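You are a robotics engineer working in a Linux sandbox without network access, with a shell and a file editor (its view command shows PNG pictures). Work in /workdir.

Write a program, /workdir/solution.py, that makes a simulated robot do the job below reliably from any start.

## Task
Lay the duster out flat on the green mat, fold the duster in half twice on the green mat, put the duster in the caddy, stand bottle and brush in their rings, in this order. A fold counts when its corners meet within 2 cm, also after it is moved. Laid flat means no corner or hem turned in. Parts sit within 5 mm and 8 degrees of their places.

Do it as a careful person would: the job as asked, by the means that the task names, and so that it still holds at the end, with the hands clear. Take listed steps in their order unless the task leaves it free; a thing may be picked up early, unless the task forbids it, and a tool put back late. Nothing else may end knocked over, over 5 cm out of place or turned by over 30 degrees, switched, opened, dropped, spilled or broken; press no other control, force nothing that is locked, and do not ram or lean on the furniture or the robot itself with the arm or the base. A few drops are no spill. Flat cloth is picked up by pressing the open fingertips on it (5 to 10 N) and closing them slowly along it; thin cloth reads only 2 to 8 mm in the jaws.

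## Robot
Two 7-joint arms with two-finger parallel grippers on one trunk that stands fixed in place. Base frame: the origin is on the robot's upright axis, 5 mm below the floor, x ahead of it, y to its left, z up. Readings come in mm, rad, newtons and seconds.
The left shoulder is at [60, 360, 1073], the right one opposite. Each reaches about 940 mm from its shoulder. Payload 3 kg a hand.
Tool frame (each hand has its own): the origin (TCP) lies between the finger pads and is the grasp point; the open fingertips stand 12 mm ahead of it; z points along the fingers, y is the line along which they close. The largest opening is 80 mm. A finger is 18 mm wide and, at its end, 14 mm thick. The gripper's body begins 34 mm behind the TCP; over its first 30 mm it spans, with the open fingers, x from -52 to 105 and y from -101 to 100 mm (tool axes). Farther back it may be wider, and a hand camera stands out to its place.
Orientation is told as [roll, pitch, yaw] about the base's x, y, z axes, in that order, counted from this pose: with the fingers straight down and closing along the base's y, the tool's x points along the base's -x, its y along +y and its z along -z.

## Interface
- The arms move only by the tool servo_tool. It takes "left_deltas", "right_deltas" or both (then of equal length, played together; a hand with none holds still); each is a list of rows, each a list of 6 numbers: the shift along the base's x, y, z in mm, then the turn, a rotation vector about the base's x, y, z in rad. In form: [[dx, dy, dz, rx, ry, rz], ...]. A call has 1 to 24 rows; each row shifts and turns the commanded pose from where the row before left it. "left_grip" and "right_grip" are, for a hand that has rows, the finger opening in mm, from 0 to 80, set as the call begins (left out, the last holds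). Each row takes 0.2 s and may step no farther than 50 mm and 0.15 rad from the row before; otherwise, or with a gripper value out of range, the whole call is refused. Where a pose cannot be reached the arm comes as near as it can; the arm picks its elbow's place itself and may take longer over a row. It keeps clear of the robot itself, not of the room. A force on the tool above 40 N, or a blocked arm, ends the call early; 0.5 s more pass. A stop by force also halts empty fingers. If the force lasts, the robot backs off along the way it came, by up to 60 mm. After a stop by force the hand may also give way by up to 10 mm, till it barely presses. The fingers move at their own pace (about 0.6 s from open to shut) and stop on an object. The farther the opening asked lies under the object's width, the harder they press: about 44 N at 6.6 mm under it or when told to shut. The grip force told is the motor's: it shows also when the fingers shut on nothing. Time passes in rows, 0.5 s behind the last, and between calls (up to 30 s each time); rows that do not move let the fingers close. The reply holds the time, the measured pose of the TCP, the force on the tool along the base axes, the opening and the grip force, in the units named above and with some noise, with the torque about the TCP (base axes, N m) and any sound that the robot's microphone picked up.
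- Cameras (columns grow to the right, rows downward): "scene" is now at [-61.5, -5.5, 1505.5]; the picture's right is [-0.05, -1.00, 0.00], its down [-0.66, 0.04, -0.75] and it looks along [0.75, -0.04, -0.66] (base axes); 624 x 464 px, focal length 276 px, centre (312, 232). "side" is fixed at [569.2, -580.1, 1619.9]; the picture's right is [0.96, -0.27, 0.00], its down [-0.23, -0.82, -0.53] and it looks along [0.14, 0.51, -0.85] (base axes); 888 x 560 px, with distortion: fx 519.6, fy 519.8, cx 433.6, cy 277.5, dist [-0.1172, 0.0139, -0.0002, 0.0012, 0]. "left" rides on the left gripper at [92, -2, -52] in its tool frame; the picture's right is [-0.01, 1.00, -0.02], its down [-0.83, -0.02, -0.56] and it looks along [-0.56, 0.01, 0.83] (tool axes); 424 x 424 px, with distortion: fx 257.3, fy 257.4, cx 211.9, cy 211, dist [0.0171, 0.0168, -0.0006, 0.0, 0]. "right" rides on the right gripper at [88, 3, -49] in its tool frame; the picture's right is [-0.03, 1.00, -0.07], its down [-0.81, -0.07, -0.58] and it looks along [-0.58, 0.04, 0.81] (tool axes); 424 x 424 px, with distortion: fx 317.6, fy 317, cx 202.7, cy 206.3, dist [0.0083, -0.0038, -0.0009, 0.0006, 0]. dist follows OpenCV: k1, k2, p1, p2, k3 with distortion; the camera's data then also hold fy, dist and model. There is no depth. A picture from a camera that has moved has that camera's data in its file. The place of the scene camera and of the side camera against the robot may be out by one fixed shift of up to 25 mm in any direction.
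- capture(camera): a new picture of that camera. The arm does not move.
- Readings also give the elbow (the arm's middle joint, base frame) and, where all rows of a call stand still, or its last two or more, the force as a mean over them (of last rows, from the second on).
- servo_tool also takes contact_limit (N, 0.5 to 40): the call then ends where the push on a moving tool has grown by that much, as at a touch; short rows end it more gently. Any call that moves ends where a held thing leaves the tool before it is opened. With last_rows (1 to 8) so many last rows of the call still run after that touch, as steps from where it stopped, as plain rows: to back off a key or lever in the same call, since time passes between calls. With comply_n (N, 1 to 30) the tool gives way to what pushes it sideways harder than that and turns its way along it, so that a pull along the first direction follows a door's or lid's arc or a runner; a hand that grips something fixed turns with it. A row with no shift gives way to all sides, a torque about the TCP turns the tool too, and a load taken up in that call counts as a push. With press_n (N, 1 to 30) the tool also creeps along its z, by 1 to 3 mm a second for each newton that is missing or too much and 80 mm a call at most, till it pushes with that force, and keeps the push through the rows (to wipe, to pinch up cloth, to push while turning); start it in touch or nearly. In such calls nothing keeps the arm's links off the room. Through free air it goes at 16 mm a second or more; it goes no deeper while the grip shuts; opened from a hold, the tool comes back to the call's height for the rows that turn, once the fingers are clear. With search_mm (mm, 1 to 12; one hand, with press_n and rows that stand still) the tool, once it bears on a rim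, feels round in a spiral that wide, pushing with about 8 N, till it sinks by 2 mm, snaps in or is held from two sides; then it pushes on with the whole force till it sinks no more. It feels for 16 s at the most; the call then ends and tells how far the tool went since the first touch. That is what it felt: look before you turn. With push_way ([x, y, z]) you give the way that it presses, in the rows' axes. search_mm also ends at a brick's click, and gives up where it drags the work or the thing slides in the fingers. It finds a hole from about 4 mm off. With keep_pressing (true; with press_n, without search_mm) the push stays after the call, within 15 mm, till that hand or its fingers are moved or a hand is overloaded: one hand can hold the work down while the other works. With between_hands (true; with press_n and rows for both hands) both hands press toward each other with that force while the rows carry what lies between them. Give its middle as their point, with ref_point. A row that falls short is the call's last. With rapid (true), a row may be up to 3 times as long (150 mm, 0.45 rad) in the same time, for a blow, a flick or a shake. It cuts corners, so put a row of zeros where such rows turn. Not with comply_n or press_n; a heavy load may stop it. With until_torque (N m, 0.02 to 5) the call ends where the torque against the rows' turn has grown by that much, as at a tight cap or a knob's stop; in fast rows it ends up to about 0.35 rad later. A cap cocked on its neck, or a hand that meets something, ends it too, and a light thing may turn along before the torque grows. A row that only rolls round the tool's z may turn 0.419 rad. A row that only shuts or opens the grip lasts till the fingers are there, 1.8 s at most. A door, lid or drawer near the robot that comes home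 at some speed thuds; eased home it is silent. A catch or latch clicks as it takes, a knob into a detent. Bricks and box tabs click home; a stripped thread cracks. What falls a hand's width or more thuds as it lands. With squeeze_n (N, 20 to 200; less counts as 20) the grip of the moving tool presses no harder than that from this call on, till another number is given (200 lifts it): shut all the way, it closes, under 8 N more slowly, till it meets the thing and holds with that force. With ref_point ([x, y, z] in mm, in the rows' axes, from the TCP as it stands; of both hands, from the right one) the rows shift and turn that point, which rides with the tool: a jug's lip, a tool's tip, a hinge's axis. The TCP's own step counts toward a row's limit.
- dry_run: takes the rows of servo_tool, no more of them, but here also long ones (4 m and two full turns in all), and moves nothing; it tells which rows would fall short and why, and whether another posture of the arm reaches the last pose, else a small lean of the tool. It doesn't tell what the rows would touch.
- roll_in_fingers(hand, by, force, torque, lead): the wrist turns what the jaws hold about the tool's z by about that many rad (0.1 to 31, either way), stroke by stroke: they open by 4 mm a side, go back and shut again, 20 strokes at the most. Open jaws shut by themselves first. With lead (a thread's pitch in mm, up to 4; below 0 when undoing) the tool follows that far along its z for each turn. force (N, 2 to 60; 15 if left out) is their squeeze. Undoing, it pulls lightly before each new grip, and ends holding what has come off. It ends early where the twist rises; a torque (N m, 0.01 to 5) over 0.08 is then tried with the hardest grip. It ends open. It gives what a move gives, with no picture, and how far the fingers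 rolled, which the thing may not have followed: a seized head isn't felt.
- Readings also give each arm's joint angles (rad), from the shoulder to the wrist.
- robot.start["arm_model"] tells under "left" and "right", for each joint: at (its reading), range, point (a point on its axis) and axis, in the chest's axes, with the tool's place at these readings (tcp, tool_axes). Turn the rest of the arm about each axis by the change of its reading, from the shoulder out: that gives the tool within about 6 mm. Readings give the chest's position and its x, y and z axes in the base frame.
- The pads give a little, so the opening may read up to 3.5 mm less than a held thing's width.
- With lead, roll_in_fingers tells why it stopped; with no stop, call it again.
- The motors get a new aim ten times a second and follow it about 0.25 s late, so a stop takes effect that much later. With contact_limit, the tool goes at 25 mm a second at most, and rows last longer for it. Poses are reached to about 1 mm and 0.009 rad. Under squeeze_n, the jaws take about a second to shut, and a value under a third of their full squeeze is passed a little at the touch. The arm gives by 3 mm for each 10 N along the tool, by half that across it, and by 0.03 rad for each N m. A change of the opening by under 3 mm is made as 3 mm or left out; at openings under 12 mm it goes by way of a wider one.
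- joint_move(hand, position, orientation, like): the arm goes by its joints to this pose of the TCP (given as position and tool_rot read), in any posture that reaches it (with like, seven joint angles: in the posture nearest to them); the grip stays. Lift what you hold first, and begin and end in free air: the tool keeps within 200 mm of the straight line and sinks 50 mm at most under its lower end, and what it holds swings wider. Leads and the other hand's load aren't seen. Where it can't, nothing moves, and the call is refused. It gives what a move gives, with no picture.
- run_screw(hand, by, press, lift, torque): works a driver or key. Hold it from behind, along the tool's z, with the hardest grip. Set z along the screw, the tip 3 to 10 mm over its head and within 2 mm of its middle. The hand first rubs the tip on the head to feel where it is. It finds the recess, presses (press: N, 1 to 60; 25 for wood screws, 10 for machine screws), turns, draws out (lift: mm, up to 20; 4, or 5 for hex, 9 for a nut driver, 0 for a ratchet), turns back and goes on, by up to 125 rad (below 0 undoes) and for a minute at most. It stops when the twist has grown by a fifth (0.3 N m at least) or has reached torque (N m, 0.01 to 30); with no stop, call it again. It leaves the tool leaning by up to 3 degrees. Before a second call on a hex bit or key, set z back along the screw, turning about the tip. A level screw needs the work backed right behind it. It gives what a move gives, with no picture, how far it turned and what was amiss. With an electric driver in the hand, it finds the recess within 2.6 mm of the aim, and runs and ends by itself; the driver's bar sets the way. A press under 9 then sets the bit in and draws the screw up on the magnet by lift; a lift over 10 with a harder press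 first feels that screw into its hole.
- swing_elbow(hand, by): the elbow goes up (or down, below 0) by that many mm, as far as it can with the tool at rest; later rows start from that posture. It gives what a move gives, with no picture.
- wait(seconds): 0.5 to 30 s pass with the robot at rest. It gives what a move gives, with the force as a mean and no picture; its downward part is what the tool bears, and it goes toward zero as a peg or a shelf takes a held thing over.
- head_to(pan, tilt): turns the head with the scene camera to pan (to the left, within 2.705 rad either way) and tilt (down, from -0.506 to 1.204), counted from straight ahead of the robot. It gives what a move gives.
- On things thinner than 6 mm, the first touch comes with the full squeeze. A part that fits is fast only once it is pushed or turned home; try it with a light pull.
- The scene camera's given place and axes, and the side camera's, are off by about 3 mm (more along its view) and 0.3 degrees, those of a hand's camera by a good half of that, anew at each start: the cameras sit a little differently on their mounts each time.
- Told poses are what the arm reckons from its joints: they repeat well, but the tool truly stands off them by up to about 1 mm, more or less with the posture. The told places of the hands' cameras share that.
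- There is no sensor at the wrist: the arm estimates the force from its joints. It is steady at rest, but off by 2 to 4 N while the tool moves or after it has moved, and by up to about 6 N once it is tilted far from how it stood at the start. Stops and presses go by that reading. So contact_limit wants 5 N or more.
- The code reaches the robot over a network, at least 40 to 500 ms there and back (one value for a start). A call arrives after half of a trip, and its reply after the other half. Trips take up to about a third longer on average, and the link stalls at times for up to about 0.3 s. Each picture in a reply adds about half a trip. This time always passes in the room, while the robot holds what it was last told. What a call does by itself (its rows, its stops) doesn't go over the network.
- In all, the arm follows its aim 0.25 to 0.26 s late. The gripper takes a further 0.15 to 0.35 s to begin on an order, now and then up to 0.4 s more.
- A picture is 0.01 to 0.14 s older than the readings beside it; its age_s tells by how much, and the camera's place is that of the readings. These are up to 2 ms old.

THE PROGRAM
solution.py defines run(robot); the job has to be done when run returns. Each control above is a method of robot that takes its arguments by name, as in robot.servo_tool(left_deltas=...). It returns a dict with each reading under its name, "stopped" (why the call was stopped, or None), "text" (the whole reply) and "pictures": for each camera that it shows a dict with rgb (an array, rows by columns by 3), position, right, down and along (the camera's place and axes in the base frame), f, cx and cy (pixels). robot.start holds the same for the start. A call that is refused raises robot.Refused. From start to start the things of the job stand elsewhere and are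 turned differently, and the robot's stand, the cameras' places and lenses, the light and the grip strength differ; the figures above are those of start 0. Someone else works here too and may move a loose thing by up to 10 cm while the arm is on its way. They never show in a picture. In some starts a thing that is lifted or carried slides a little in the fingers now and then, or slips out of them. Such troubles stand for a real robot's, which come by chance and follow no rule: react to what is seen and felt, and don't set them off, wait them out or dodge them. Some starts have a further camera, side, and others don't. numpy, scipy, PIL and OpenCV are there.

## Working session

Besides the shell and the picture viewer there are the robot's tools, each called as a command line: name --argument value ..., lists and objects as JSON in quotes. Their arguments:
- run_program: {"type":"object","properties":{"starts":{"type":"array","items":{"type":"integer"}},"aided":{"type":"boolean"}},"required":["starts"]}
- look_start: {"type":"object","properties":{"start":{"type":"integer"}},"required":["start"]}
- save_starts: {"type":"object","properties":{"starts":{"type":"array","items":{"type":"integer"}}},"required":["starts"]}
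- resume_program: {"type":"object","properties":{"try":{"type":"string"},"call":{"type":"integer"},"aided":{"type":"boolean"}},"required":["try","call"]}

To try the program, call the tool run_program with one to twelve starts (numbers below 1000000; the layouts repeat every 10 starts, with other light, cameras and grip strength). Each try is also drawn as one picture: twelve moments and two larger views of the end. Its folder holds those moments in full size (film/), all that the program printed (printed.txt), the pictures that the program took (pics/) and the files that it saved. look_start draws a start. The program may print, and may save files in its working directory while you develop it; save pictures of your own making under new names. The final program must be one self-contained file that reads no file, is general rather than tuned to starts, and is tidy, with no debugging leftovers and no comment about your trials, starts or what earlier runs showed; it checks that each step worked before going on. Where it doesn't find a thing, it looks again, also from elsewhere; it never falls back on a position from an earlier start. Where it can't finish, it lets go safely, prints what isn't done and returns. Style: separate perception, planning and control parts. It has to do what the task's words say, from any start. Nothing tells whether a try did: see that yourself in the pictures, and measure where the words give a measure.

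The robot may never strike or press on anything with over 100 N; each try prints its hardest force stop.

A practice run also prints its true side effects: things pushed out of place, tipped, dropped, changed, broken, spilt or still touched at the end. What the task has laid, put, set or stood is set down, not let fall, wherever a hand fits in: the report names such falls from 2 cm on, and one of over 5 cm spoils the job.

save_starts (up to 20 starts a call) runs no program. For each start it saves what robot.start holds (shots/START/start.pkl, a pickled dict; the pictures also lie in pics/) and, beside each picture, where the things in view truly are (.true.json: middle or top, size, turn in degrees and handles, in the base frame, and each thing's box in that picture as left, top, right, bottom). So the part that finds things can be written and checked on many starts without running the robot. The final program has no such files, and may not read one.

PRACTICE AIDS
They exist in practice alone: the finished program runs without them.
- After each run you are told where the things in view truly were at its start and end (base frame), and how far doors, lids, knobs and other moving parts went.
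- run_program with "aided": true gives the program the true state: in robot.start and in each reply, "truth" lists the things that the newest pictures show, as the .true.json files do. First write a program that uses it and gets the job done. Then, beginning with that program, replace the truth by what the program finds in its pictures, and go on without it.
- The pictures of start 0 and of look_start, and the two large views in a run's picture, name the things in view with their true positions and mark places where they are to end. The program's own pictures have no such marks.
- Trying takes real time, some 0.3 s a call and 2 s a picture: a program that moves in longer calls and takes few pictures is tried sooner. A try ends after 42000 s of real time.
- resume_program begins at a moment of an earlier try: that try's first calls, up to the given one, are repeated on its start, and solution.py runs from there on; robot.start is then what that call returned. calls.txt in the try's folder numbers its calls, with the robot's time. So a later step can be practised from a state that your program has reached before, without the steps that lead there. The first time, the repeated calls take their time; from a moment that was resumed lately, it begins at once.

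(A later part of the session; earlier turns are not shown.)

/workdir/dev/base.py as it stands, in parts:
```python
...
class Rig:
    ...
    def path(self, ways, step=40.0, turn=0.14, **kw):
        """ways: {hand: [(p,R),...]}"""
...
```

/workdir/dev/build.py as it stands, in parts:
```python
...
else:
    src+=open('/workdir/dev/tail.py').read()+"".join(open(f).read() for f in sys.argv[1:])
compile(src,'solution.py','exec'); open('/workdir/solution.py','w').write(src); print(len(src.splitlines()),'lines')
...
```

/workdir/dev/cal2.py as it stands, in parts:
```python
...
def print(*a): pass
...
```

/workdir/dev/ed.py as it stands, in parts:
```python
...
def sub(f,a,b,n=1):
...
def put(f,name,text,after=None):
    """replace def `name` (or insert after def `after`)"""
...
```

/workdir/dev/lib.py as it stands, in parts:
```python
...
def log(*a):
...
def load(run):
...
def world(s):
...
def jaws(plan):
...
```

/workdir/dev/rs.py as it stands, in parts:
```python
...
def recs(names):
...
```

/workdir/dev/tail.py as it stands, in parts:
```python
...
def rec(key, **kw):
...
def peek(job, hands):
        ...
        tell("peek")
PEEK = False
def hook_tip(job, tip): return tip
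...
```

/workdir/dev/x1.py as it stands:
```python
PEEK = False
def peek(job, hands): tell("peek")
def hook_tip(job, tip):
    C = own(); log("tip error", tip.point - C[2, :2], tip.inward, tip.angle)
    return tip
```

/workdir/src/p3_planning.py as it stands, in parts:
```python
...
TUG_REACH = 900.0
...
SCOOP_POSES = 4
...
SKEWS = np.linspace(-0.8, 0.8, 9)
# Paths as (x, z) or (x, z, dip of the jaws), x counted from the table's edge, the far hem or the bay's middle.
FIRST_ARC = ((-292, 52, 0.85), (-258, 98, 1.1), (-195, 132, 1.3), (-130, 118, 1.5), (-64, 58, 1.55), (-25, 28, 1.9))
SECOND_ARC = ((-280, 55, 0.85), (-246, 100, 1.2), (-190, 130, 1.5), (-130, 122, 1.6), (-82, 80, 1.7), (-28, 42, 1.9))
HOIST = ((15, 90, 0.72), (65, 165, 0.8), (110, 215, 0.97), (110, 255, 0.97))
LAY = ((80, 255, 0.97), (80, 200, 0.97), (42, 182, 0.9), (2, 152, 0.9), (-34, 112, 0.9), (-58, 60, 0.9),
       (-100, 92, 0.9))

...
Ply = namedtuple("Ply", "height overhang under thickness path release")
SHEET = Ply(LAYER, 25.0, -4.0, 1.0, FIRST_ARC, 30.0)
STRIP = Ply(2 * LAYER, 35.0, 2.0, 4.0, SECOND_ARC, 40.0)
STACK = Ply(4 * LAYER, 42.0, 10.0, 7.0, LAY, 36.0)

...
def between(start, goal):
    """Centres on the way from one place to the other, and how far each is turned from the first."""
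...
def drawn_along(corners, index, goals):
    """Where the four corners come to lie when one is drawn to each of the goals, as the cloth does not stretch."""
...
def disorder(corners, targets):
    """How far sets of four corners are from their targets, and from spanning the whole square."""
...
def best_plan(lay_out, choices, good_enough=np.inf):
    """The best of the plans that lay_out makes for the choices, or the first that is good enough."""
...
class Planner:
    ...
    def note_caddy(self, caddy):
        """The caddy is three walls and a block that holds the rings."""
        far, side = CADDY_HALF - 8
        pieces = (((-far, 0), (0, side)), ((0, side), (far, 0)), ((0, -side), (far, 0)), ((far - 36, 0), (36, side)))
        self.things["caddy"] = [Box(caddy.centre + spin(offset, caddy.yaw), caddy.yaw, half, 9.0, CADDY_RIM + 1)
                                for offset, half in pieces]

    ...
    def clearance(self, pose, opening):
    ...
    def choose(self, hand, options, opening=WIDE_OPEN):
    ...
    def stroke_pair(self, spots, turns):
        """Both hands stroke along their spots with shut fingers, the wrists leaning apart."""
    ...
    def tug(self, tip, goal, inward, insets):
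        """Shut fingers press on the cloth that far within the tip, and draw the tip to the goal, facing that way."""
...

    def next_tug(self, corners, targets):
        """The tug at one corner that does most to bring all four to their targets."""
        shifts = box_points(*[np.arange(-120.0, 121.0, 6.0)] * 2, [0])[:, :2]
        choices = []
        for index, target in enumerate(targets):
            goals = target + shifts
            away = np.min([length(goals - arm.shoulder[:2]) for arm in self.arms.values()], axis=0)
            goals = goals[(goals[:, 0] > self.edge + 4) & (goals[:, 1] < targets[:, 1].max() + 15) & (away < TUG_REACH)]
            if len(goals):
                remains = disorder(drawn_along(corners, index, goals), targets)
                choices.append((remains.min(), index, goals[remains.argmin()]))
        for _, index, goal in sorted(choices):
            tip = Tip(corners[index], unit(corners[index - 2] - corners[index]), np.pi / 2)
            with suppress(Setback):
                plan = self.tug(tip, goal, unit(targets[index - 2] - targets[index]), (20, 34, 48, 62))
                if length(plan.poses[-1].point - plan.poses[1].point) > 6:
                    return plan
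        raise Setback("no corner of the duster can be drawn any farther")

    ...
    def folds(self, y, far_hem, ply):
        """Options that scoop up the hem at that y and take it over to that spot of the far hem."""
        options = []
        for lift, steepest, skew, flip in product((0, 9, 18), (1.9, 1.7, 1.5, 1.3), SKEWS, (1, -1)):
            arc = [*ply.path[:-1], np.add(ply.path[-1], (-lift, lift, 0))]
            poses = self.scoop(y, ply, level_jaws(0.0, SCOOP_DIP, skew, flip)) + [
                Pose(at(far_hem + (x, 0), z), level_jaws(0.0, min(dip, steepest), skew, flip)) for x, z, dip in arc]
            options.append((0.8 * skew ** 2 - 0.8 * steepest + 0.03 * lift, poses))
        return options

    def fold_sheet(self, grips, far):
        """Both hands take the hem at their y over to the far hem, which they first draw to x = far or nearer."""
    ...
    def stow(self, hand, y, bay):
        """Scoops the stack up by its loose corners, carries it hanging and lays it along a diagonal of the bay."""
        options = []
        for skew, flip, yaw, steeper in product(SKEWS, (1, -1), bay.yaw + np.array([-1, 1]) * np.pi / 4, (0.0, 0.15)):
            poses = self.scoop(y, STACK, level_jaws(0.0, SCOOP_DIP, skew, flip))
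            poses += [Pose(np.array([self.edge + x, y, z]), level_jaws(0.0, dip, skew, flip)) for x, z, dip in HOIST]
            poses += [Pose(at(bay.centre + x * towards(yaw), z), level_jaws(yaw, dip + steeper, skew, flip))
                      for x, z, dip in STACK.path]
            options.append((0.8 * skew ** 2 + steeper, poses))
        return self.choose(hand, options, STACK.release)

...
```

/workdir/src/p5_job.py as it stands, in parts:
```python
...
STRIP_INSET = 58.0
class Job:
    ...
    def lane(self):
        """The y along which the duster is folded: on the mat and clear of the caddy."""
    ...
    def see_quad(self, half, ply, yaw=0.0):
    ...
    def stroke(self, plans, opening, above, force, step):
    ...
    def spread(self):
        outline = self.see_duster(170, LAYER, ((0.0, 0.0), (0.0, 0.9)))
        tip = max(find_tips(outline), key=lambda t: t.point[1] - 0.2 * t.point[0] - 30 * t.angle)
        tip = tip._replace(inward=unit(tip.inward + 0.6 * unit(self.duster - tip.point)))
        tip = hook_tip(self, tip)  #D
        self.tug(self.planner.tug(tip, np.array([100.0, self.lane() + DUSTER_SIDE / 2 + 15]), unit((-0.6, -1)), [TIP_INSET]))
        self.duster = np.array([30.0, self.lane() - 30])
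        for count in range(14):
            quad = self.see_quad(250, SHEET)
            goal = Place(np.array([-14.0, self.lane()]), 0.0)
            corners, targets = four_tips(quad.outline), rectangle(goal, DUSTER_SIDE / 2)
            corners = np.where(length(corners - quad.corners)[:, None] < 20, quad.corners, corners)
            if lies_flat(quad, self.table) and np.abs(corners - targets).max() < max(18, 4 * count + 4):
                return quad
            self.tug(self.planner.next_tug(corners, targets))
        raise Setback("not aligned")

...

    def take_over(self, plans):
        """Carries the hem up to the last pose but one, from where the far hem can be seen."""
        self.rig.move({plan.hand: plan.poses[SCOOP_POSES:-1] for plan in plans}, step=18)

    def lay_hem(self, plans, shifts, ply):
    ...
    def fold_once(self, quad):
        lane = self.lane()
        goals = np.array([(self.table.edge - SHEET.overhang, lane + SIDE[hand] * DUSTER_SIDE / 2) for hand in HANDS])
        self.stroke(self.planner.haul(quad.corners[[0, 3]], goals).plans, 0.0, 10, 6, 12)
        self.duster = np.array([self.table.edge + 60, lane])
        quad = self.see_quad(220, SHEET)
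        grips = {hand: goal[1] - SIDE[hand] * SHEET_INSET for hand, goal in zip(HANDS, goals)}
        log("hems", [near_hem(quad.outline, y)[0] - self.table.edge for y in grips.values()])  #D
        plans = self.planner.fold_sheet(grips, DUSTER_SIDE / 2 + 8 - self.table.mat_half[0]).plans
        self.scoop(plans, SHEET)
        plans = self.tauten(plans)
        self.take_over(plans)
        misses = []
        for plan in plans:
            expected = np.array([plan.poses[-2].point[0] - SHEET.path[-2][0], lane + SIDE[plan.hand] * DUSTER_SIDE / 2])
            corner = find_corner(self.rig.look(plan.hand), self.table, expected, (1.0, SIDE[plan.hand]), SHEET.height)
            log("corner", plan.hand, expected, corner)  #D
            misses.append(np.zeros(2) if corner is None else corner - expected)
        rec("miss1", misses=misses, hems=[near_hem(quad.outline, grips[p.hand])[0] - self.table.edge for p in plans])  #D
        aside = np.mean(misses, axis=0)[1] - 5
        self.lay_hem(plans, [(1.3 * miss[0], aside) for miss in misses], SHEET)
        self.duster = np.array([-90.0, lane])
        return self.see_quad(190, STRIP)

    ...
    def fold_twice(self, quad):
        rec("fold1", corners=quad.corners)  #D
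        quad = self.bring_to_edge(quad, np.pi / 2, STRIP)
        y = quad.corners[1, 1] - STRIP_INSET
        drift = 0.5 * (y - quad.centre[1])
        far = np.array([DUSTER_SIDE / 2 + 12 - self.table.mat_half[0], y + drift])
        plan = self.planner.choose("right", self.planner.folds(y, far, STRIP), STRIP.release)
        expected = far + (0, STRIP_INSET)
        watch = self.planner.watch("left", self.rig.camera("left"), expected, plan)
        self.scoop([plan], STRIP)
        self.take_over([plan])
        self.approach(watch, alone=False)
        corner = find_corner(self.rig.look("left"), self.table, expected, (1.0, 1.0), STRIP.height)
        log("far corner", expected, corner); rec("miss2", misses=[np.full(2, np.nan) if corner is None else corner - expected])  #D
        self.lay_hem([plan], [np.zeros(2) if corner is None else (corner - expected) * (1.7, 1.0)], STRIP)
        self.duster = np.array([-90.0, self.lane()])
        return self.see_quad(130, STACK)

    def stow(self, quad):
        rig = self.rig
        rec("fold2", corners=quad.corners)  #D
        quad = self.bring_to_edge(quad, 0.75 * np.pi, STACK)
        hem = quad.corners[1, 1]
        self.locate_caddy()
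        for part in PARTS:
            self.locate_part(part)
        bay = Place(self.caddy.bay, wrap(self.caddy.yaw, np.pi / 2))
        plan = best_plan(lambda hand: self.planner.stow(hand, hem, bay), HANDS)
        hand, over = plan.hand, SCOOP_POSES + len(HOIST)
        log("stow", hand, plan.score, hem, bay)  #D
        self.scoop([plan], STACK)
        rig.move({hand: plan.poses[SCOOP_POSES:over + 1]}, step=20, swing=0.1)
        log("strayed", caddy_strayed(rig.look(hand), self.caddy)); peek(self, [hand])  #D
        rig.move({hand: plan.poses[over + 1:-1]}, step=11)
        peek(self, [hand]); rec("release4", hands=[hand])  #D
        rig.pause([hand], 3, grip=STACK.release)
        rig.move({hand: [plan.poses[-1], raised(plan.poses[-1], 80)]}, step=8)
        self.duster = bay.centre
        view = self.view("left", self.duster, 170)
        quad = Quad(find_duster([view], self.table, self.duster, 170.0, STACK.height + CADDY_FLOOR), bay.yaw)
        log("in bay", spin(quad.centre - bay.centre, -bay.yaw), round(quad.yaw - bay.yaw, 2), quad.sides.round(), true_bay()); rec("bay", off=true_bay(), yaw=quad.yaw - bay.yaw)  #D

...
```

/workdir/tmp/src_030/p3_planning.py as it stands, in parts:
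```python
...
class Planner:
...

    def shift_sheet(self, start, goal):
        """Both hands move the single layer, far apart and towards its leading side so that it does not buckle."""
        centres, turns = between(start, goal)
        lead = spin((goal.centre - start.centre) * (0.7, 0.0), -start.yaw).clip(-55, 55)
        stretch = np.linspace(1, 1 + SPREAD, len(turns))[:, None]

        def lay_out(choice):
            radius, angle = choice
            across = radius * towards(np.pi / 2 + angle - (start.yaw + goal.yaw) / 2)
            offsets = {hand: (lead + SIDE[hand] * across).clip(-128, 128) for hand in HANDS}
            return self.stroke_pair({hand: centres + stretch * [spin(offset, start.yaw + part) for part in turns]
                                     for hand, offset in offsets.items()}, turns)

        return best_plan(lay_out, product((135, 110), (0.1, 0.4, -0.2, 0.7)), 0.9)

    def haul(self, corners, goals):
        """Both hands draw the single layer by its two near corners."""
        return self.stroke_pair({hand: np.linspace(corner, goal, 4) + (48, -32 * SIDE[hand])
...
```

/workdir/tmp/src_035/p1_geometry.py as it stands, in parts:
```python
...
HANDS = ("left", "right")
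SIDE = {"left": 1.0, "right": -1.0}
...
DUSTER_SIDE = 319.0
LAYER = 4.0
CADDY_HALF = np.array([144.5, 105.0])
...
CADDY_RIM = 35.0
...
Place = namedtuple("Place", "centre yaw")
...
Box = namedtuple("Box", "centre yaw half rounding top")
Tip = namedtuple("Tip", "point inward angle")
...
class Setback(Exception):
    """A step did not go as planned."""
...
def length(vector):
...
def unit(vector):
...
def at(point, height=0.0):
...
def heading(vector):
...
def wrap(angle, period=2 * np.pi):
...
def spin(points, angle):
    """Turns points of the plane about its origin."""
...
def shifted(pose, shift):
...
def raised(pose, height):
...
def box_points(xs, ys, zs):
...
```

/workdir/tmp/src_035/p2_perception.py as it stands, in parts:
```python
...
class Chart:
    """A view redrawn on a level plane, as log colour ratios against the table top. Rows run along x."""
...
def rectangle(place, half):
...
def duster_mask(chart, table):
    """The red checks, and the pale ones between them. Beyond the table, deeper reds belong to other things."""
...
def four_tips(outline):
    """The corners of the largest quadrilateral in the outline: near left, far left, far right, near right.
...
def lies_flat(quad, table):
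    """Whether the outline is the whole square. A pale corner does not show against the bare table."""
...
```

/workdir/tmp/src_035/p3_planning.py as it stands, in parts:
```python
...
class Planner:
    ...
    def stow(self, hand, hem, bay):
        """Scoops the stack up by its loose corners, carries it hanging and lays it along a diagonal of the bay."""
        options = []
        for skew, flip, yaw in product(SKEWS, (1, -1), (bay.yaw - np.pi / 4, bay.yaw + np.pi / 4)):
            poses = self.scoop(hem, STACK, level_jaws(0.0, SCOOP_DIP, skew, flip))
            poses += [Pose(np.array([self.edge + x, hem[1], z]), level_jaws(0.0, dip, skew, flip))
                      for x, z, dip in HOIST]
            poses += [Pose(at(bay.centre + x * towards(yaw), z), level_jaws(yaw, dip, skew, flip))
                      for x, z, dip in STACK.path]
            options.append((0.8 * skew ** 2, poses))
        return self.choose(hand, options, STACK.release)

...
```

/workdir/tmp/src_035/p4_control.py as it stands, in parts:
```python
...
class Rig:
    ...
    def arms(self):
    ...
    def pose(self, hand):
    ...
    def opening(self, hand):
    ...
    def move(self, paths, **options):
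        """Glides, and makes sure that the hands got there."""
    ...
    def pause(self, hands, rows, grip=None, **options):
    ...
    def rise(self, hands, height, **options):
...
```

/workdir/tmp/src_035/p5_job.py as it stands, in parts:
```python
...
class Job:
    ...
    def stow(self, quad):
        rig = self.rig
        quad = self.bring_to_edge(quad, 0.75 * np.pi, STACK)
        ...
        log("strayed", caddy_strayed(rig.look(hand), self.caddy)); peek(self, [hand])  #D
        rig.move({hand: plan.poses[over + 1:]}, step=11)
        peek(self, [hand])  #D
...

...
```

View /workdir/tmp/m.png

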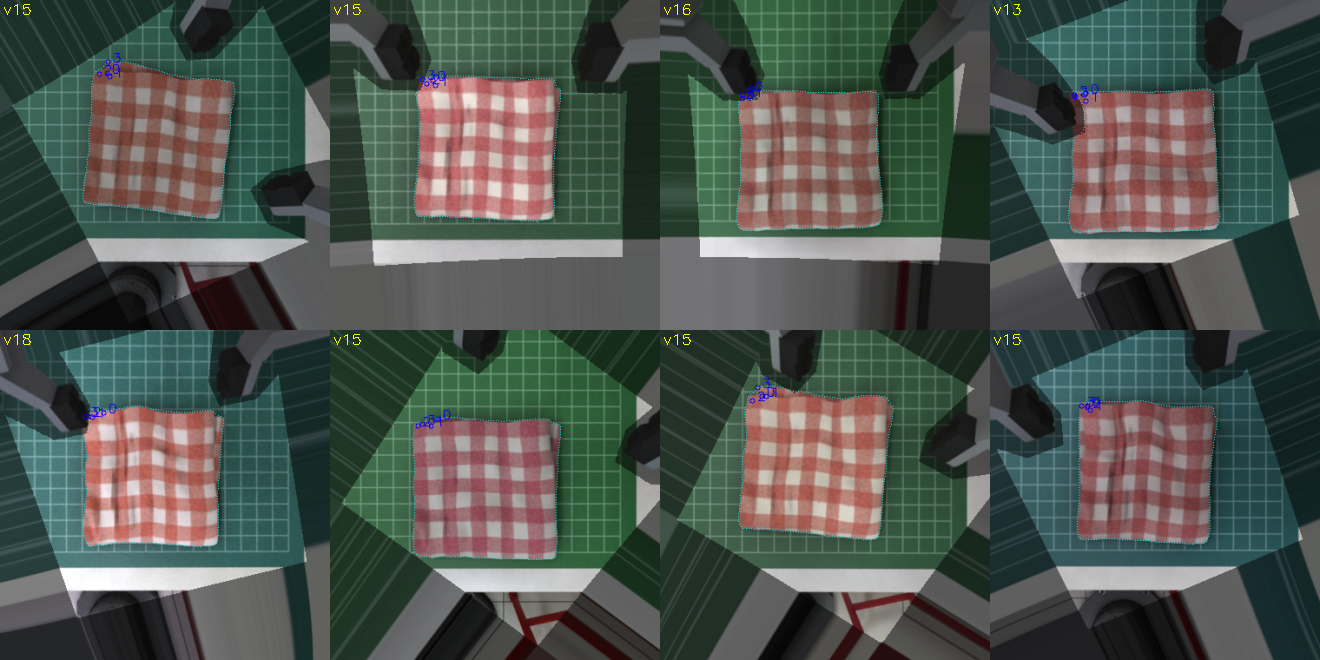

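```bash
cd /workdir && cat > tmp/t.py <<'E'
exec(open('/workdir/dev/lib.py').read())
import re; sys.path.insert(0,'/workdir/dev'); from rs import recs,I
rows=[]
for run in sys.argv[1:]:
  for s,r in recs([run]):
    if 'fold1' not in r: continue
    V,T=load(f'{run}_start{s}'); n0=r['miss1']['view']
    L=[l.split('] ',1)[1] for l in open(f'/workdir/runs/{run}_start{s}/log.txt') if '] corner' in l]; o=[]
    for l,n,f,h,view in zip(L,(0,3),(1,2),('right','left'),V[n0-2:n0]):
        v=[float(x) for x in re.findall(r'-?\d+\.?\d*',l)]; e=np.array(v[:2]); c=np.array(v[2:4]); p=r['release1']['pose'][h][0]; C=r['fold1']['C']
        chart=Chart(view,c,80.,4.,.5); m=duster_mask(chart,T)&chart.seen; P=(chart.grid[m]-c)*(1,SIDE[h])
        hx=[P[np.abs(P[:,1]+d)<1,0].max(initial=-99) for d in (10,20,30,40,50,60)]; hy=[P[np.abs(P[:,0]+d)<1,1].max(initial=-99) for d in (8,14,20,26)]
        ideal=p[0]+(p[2]-28)-(C[n,0]-C[f,0])-e[0]
        o.append(f"miss {c[0]-e[0]:+.0f} hx {I(hx)} hy {I(hy)} ideal {ideal:+.0f}"); rows.append([SIDE[h],c[0]-e[0],*(c[0]-e[0]+np.array(hx)),r['miss1']['C'][f,0]-e[0],r['miss1']['hems'][h=='left'],ideal])
    print(s,' | '.join(o))
R=np.array(rows)
for k in range(1,10):
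    A=np.c_[R[:,k],R[:,0],np.ones(len(R))]; c=np.linalg.lstsq(A,R[:,-1],rcond=None)[0]; print(k,c,(R[:,-1]-A@c).std().round(1))
E
python tmp/t.py 036
```

```text
61 miss -11 hx +2,+5,+4,+4,+4,+4 hy -1,-4,-4,-4 ideal -39 | miss -4 hx +1,+2,+2,+1,+0,-0 hy +2,+2,+3,+3 ideal -25
62 miss -7 hx +3,+6,+4,+4,+4,+4 hy -0,-0,-0,-1 ideal -34 | miss -6 hx +4,+6,+5,+5,+4,+4 hy +2,+4,+4,+4 ideal -38
63 miss -2 hx +2,+3,+2,+2,+1,+0 hy +2,+1,-0,-0 ideal -26 | miss -3 hx +2,+2,+2,+3,+2,+1 hy +0,-0,-0,+1 ideal -31
64 miss +1 hx +2,+6,+6,+5,+3,+3 hy -1,-3,-3,-3 ideal -16 | miss -2 hx +2,+3,+3,+3,+3,+2 hy +2,+2,+2,+2 ideal -29
65 miss -4 hx +3,+5,+4,+3,+2,+2 hy +2,-3,-10,-16 ideal -14 | miss -4 hx +3,+6,+6,+5,+3,+4 hy +2,+2,+3,+3 ideal -35
67 miss -4 hx +2,+5,+4,+4,+2,+2 hy +2,-4,-11,-18 ideal -19 | miss -9 hx +1,+2,+2,+2,+2,+2 hy +0,+0,+1,+2 ideal -32
68 miss -2 hx +2,+4,+3,+3,+3,+2 hy +0,-0,-2,-2 ideal -29 | miss +0 hx +3,+4,+4,+3,+2,+2 hy +2,+3,+4,+3 ideal -22
69 miss -2 hx +3,+6,+7,+7,+7,+7 hy +1,-0,-0,-0 ideal -30 | miss +1 hx +2,+4,+4,+3,+2,+3 hy +0,+0,-0,-2 ideal -32
1 [  1.3  -2.6 -23.3] 5.4
2 [  1.2  -2.3 -26.3] 5.6
3 [  0.9  -1.9 -28.5] 5.9
4 [  0.8  -2.1 -28.4] 6.0
5 [  0.8  -2.2 -27.9] 6.2
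6 [  0.7  -2.1 -27.5] 6.3
7 [  0.6  -2.2 -27.4] 6.4
8 [  1.5  -3.4 -18.4] 4.7
9 [ 2.6 -6.1 35. ] 5.7
```

```bash
cd /workdir && cat > tmp/e.py <<'E'
exec(open('/workdir/dev/ed.py').read())
sub(3,'(-130, 118, 1.5), (-64, 58, 1.55), (-25, 28, 1.9))','(-128, 118, 1.5), (-62, 58, 1.55), (-21, 28, 1.9))')
sub(3,'SECOND_ARC = ((-280, 55, 0.85), (-246, 100, 1.2), (-190, 130, 1.5), (-130, 122, 1.6), (-82, 80, 1.7), (-28, 42, 1.9))',
      'SECOND_ARC = ((-286, 55, 0.85), (-250, 100, 1.2), (-190, 130, 1.5), (-121, 122, 1.6), (-71, 80, 1.7), (-20, 42, 1.9))')
sub(3,'''(42, 182, 0.9), (2, 152, 0.9), (-34, 112, 0.9), (-58, 60, 0.9),
       (-100, 92, 0.9))''','''(48, 182, 0.9), (8, 152, 0.9), (-28, 112, 0.9), (-54, 72, 1.05),
       (-70, 42, 1.3))''')
sub(3,'''            arc = [*ply.path[:-1], np.add(ply.path[-1], (-lift, lift, 0))]
''','''            early = lift + 16 * (np.cos(steepest) - np.cos(1.9)) - 15 * max(0.0, skew)
            arc = [*ply.path[:-1], np.add(ply.path[-1], (-early, lift, 0))]
''')
sub(3,'''(0.0, 0.15)):''','''(0.0, 0.1)):''')
sub(3,'STACK = Ply(4 * LAYER, 42.0, 10.0, 7.0, LAY, 36.0)','STACK = Ply(4 * LAYER, 40.0, 10.0, 7.0, LAY, 50.0)')
sub(5,'''        rig.move({hand: plan.poses[over + 1:-1]}, step=11)''','''        rig.move({hand: plan.poses[over + 1:]}, step=11)''')
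sub(5,'''        rig.pause([hand], 3, grip=STACK.release)
        rig.move({hand: [plan.poses[-1], raised(plan.poses[-1], 80)]}, step=8)''','''        rig.pause([hand], 3, grip=variant(40, 64))
        rig.rise([hand], 80, step=12)''')
put(5,'take_over','')
put(5,'lay_hem','''
    def lay_hem(self, plans, shifts, ply, stage):
        """Takes the hem along the rest of its arc, shifted, and lets it go."""
        rig, hands = self.rig, [plan.hand for plan in plans]
        rig.move({plan.hand: [shifted(pose, at(shift)) for pose in plan.poses[stage:]]
                  for plan, shift in zip(plans, shifts)}, step=12)
        log("release", np.round(shifts).tolist(), [(rig.opening(p.hand), rig.pose(p.hand).point - p.poses[-1].point) for p in plans])  #D
        peek(self, hands); rec(f"release{ply.height / LAYER:.0f}", hands=hands)  #D
        rig.pause(hands, 2, grip=ply.release)
        rig.rise(hands, 70, step=12)
''')
sub(5,'''        self.take_over(plans)
''','''        self.rig.move({plan.hand: plan.poses[SCOOP_POSES:-1] for plan in plans}, step=18)
''')
sub(5,'aside = np.mean(misses, axis=0)[1] - 5','aside = np.mean(misses, axis=0)[1] - 6')
sub(5,'for miss in misses], SHEET)','for miss in misses], SHEET, -1)')
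sub(5,'''        self.take_over([plan])
''','''        self.rig.move({plan.hand: plan.poses[SCOOP_POSES:-3]}, step=18)
''')
sub(5,'(corner - expected) * (1.7, 1.0)], STRIP)','(corner - expected) * (1.15, 1.0)], STRIP, -3)')
sub(5,'far = np.array([DUSTER_SIDE / 2 + 12 -','far = np.array([DUSTER_SIDE / 2 + 7 -')
sub(5,'expected = far + (0, STRIP_INSET)','expected = far + (0, STRIP_INSET + 3)')
# spread
put(3,'next_tug','''
    def spread_place(self, lane):
        """Where the duster is drawn flat: as far on the mat as the arms reach along its far hem."""
        for x in np.arange(-14.0, self.edge + DUSTER_SIDE / 2 + 8, -2.0):
            if self.within_tug(np.linspace(*rectangle(Place((x, lane), 0.0), DUSTER_SIDE / 2 + 8)[1:3], 9)).all():
                break
        return Place(np.array([x, lane]), 0.0)

    def within_tug(self, points):
        return np.min([length(points - arm.shoulder[:2]) for arm in self.arms.values()], axis=0) < TUG_REACH

    def next_tug(self, corners, dents, targets):
        """The tug at a corner, or at a dent in a hem, that does most to spread the duster to the four targets."""
        shifts = box_points(*[np.arange(-120.0, 121.0, 6.0)] * 2, [0])[:, :2]
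        choices = [(depth ** 2, tip, tip.point - depth * tip.inward, tip.inward) for tip, depth in dents]
        for index, target in enumerate(targets):
            goals = target + shifts
            goals = goals[(goals[:, 0] > self.edge + 4) & (goals[:, 1] < targets[:, 1].max() + 15)]
            goals = goals[self.within_tug(goals)]
            if len(goals):
                gains = disorder(corners, targets) - disorder(drawn_along(corners, index, goals), targets)
                tip = Tip(corners[index], unit(corners[index - 2] - corners[index]), np.pi / 2)
                choices.append((gains.max(), tip, goals[gains.argmax()], unit(targets[index - 2] - target)))
        for _, tip, goal, inward in sorted(choices, key=lambda choice: -choice[0]):
            with suppress(Setback):
                plan = self.tug(tip, goal, inward, (20, 34, 48, 62))
                if length(plan.poses[-1].point - plan.poses[1].point) > 6:
                    log("choice", round(_), round(tip.angle, 1))  #D
                    return plan
        raise Setback("no hem of the duster can be drawn any farther")
''')
put(3,'haul','''
    def shift_sheet(self, start, goal):
        """Both hands press on the flat duster, ahead of its middle if they can, and take it to the goal."""
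        centres, turns = between(start, goal)

        def lay_out(ahead):
            spots = {hand: [centre + spin((ahead, 100 * SIDE[hand]), start.yaw + angle)
                            for centre, angle in zip(centres, turns)] for hand in HANDS}
            return self.stroke_pair(spots, turns)

        return best_plan(lay_out, (90, 65, 40, 15, -10), 0.5)

    def haul(self, corners, goals):
        """Both hands draw the single layer by its two near corners."""
        return self.stroke_pair({hand: np.linspace(corner, goal, 4) + (48, -32 * SIDE[hand])
                                 for hand, corner, goal in zip(HANDS, corners, goals)}, np.zeros(4))
''')
put(2,'find_dents','''
def find_dents(outline, corners):
    """For each hem that bows inward: its deepest point, and how deep that lies."""
    dents = []
    for start, end in zip(corners, np.roll(corners, -1, axis=0)):
        local = spin(outline - start, -heading(end - start))
        depths = np.where((np.abs(local[:, 0] / length(end - start) - 0.5) < 0.35) & (local[:, 1] > -70), -local[:, 1], 0)
        if depths.max() > 10:
            dents.append((Tip(outline[depths.argmax()], spin(unit(end - start), -np.pi / 2), np.pi), depths.max()))
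    return dents
''',after='four_tips')
sub(5,'''        for count in range(14):
            quad = self.see_quad(250, SHEET)
            goal = Place(np.array([-14.0, self.lane()]), 0.0)
            corners, targets = four_tips(quad.outline), rectangle(goal, DUSTER_SIDE / 2)
            corners = np.where(length(corners - quad.corners)[:, None] < 20, quad.corners, corners)
            if lies_flat(quad, self.table) and np.abs(corners - targets).max() < max(18, 4 * count + 4):
                return quad
            self.tug(self.planner.next_tug(corners, targets))
''','''        leeway = 2.0
        for _ in range(18):
            quad = self.see_quad(250, SHEET)
            if not lies_flat(quad, self.table):
                corners = four_tips(quad.outline)
                corners = np.where(length(corners - quad.corners)[:, None] < 20, quad.corners, corners)
                targets = rectangle(self.planner.spread_place(self.lane()), DUSTER_SIDE / 2)
                self.tug(self.planner.next_tug(corners, find_dents(quad.outline, corners), targets))
            elif (np.abs(quad.corners) - self.table.mat_half).max() > leeway:
                log("shift sheet")  #D
                self.stroke(self.planner.shift_sheet(quad, Place(np.array([-6.0, self.lane()]), 0.0)).plans, 0.0, 10, 6, 8)
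                leeway += 8
            else:
                return quad
''')
sub('dev/tail.py','PEEK = False','''def variant(*v):
    x = v[_G["rng"].integers(len(v))]; log("VARIANT", x); return x
PEEK = False''')
E
python tmp/e.py && python dev/build.py dev/x1.py && cat > dev/reach.py <<'E'
exec(open('/workdir/dev/lib.py').read())
for s in range(10):
    P,C,parts,F=world(s); lane=min(-34.5,rectangle(C,CADDY_HALF)[:,1].min()-184.5)
    bay=Place(C.bay,wrap(C.yaw,np.pi/2)); o=[]
    for h in HANDS:
        try:
            p=P.stow(h,lane,bay); n=p.poses[-1].axes[:,1]; o.append(f"{jaws(p)[:-7]} {np.arccos(abs(n[2])):.2f} {p.score:.2f} clr {min(P.clearance(q,64) for q in p.poses):.0f}")
        except Setback: o.append('-')
    pr=P.fold_sheet({h:lane+SIDE[h]*(159.5-35) for h in HANDS},-12.5)
    p2=P.choose('right',P.folds(lane+22,np.array([-13.5,lane+33]),STRIP),40); sp=P.spread_place(lane)
    try: sh=round(P.shift_sheet(Place(sp.centre,.1),Place(np.array([-6,lane]),0)).plans[0].poses[-1].point[0])
    except Setback: sh=None
    print(s,o,[jaws(p)+f" z{p.poses[-1].point[2]:.0f}" for p in pr.plans],jaws(p2),p2.poses[-1].point[2],sp.centre.round(),sh)
E
python dev/reach.py
```

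```text
1473 lines
0 ['l sk+0.0 camL 1.30 0.84 clr -2', 'r sk+0.0 camR 1.30 0.35 clr -2'] ['r sk+0.4 camL dip1.9 z28', 'l sk+0.0 camL dip1.5 z28'] r sk-0.2 camR dip1.9 42.0 [-42. -34.] 34
1 ['l sk+0.0 camL 1.30 0.84 clr -2', '-'] ['r sk-0.2 camR dip1.9 z28', 'l sk+0.0 camL dip1.9 z28'] r sk-0.2 camR dip1.7 42.0 [-40. -34.] 80
2 ['l sk+0.0 camL 1.30 0.84 clr -2', '-'] ['r sk-0.2 camR dip1.9 z28', 'l sk+0.0 camL dip1.5 z28'] r sk-0.2 camR dip1.9 42.0 [-42. -34.] 34
3 ['-', '-'] ['r sk+0.2 camL dip1.9 z28', 'l sk-0.2 camL dip1.3 z46'] r sk-0.2 camR dip1.9 42.0 [-14. -48.] None
4 ['l sk+0.0 camL 1.30 0.84 clr -2', 'r sk+0.0 camR 1.30 0.43 clr -2'] ['r sk-0.2 camR dip1.9 z28', 'l sk+0.0 camL dip1.3 z28'] r sk-0.2 camR dip1.9 42.0 [-14. -47.] 9
5 ['l sk+0.0 camL 1.30 0.84 clr -2', 'r sk+0.0 camR 1.30 0.25 clr -2'] ['r sk+0.4 camL dip1.9 z28', 'l sk+0.0 camL dip1.3 z28'] r sk-0.4 camR dip1.9 42.0 [-24. -34.] -16
6 ['l sk+0.0 camL 1.30 0.84 clr -2', '-'] ['r sk-0.2 camR dip1.9 z28', 'l sk+0.0 camL dip1.5 z28'] r sk-0.2 camR dip1.9 42.0 [-42. -34.] 9
7 ['l sk+0.0 camL 1.30 0.84 clr -2', 'r sk+0.0 camR 1.30 0.38 clr -2'] ['r sk+0.4 camL dip1.9 z28', 'l sk+0.0 camL dip1.7 z28'] r sk-0.2 camR dip1.9 42.0 [-34. -34.] 59
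8 ['l sk+0.0 camL 1.30 0.84 clr -2', '-'] ['r sk-0.2 camR dip1.9 z28', 'l sk+0.0 camL dip1.7 z28'] r sk-0.2 camR dip1.7 42.0 [-26. -34.] 83
9 ['l sk+0.0 camL 1.30 0.84 clr -2', 'r sk-0.2 camR 1.30 0.47 clr -4'] ['r sk-0.2 camR dip1.9 z28', 'l sk+0.0 camL dip1.3 z28'] r sk-0.2 camR dip1.9 42.0 [-14. -34.] 9
```

```bash
cd /workdir && cat > tmp/e.py <<'E'
exec(open('/workdir/dev/ed.py').read())
sub(3,'7.0, LAY, 50.0)','7.0, LAY, 40.0)')
sub(3,'''        far, side = CADDY_HALF - 8
        pieces = (((-far, 0), (0, side)), ((0, side), (far, 0)), ((0, -side), (far, 0)), ((far - 36, 0), (36, side)))
        self.things["caddy"] = [Box(caddy.centre + spin(offset, caddy.yaw), caddy.yaw, half, 9.0, CADDY_RIM + 1)''','''        far, side = CADDY_HALF - 5
        pieces = (((-far, 0), (0, side)), ((0, side), (far, 0)), ((0, -side), (far, 0)), ((far - 38, 0), (38, side)))
        self.things["caddy"] = [Box(caddy.centre + spin(offset, caddy.yaw), caddy.yaw, half, 6.0, CADDY_RIM + 1)''')
sub(5,'''            if not lies_flat(quad, self.table):
                corners = four_tips(quad.outline)
                corners = np.where(length(corners - quad.corners)[:, None] < 20, quad.corners, corners)
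                targets = rectangle(self.planner.spread_place(self.lane()), DUSTER_SIDE / 2)
                self.tug(self.planner.next_tug(corners, find_dents(quad.outline, corners), targets))
            elif (np.abs(quad.corners) - self.table.mat_half).max() > leeway:
                log("shift sheet")  #D
                self.stroke(self.planner.shift_sheet(quad, Place(np.array([-6.0, self.lane()]), 0.0)).plans, 0.0, 10, 6, 8)
                leeway += 8
            else:
                return quad
''','''            if lies_flat(quad, self.table):
                if (np.abs(quad.corners) - self.table.mat_half).max() < leeway:
                    rec("flat", corners=quad.corners)  #D
                    return quad
                leeway += 5
                with suppress(Setback):
                    pair = self.planner.shift_sheet(quad, Place(np.array([-6.0, self.lane()]), 0.0))
                    log("tug sheet")  #D
                    self.stroke(pair.plans, 0.0, 10, 6, 8)
                    continue
            corners = four_tips(quad.outline)
            corners = np.where(length(corners - quad.corners)[:, None] < 20, quad.corners, corners)
            targets = rectangle(self.planner.spread_place(self.lane()), DUSTER_SIDE / 2)
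            self.tug(self.planner.next_tug(corners, find_dents(quad.outline, corners), targets))
''')
E
python tmp/e.py && python dev/build.py dev/x1.py && python dev/reach.py | cut -c1-75
```

```text
1476 lines
0 ['l sk+0.0 camL 1.40 1.14 clr 2', 'r sk-0.6 camR 1.30 0.70 clr -2'] ['r s
1 ['l sk+0.0 camL 1.40 1.14 clr 2', '-'] ['r sk-0.2 camR dip1.9 z28', 'l sk
2 ['l sk+0.0 camL 1.40 1.14 clr 2', '-'] ['r sk-0.2 camR dip1.9 z28', 'l sk
3 ['-', 'r sk+0.2 camL 1.30 0.48 clr 2'] ['r sk+0.2 camL dip1.9 z28', 'l sk
4 ['l sk+0.0 camL 1.40 1.14 clr 2', 'r sk+0.0 camR 1.40 0.73 clr 2'] ['r sk
5 ['l sk+0.0 camL 1.40 1.14 clr 2', 'r sk-0.6 camR 1.30 0.57 clr -2'] ['r s
6 ['l sk+0.0 camL 1.40 1.14 clr 2', '-'] ['r sk-0.2 camR dip1.9 z28', 'l sk
7 ['l sk+0.0 camL 1.40 1.14 clr 2', 'r sk-0.6 camR 1.30 0.70 clr -2'] ['r s
8 ['l sk+0.0 camL 1.40 1.14 clr 2', '-'] ['r sk-0.2 camR dip1.9 z28', 'l sk
9 ['l sk+0.0 camL 1.40 1.14 clr 2', 'r sk-0.2 camR 1.30 0.73 clr 2'] ['r sk
```

```bash
cd /workdir && cat > tmp/e.py <<'E'
exec(open('/workdir/dev/ed.py').read())
sub(3,'''for skew, flip, yaw, steeper in product(SKEWS, (1, -1), bay.yaw + np.array([-1, 1]) * np.pi / 4, (0.0, 0.1)):''','''for skew, flip, yaw in product(SKEWS, (1, -1), (bay.yaw - np.pi / 4, bay.yaw + np.pi / 4)):''')
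sub(3,'dip + steeper','dip'); sub(3,'0.8 * skew ** 2 + steeper','1.5 * skew ** 2'); sub(3,'(-70, 42, 1.3)','(-70, 43, 1.3)')
E
python tmp/e.py && python dev/build.py dev/x1.py
```

```text
1476 lines
```

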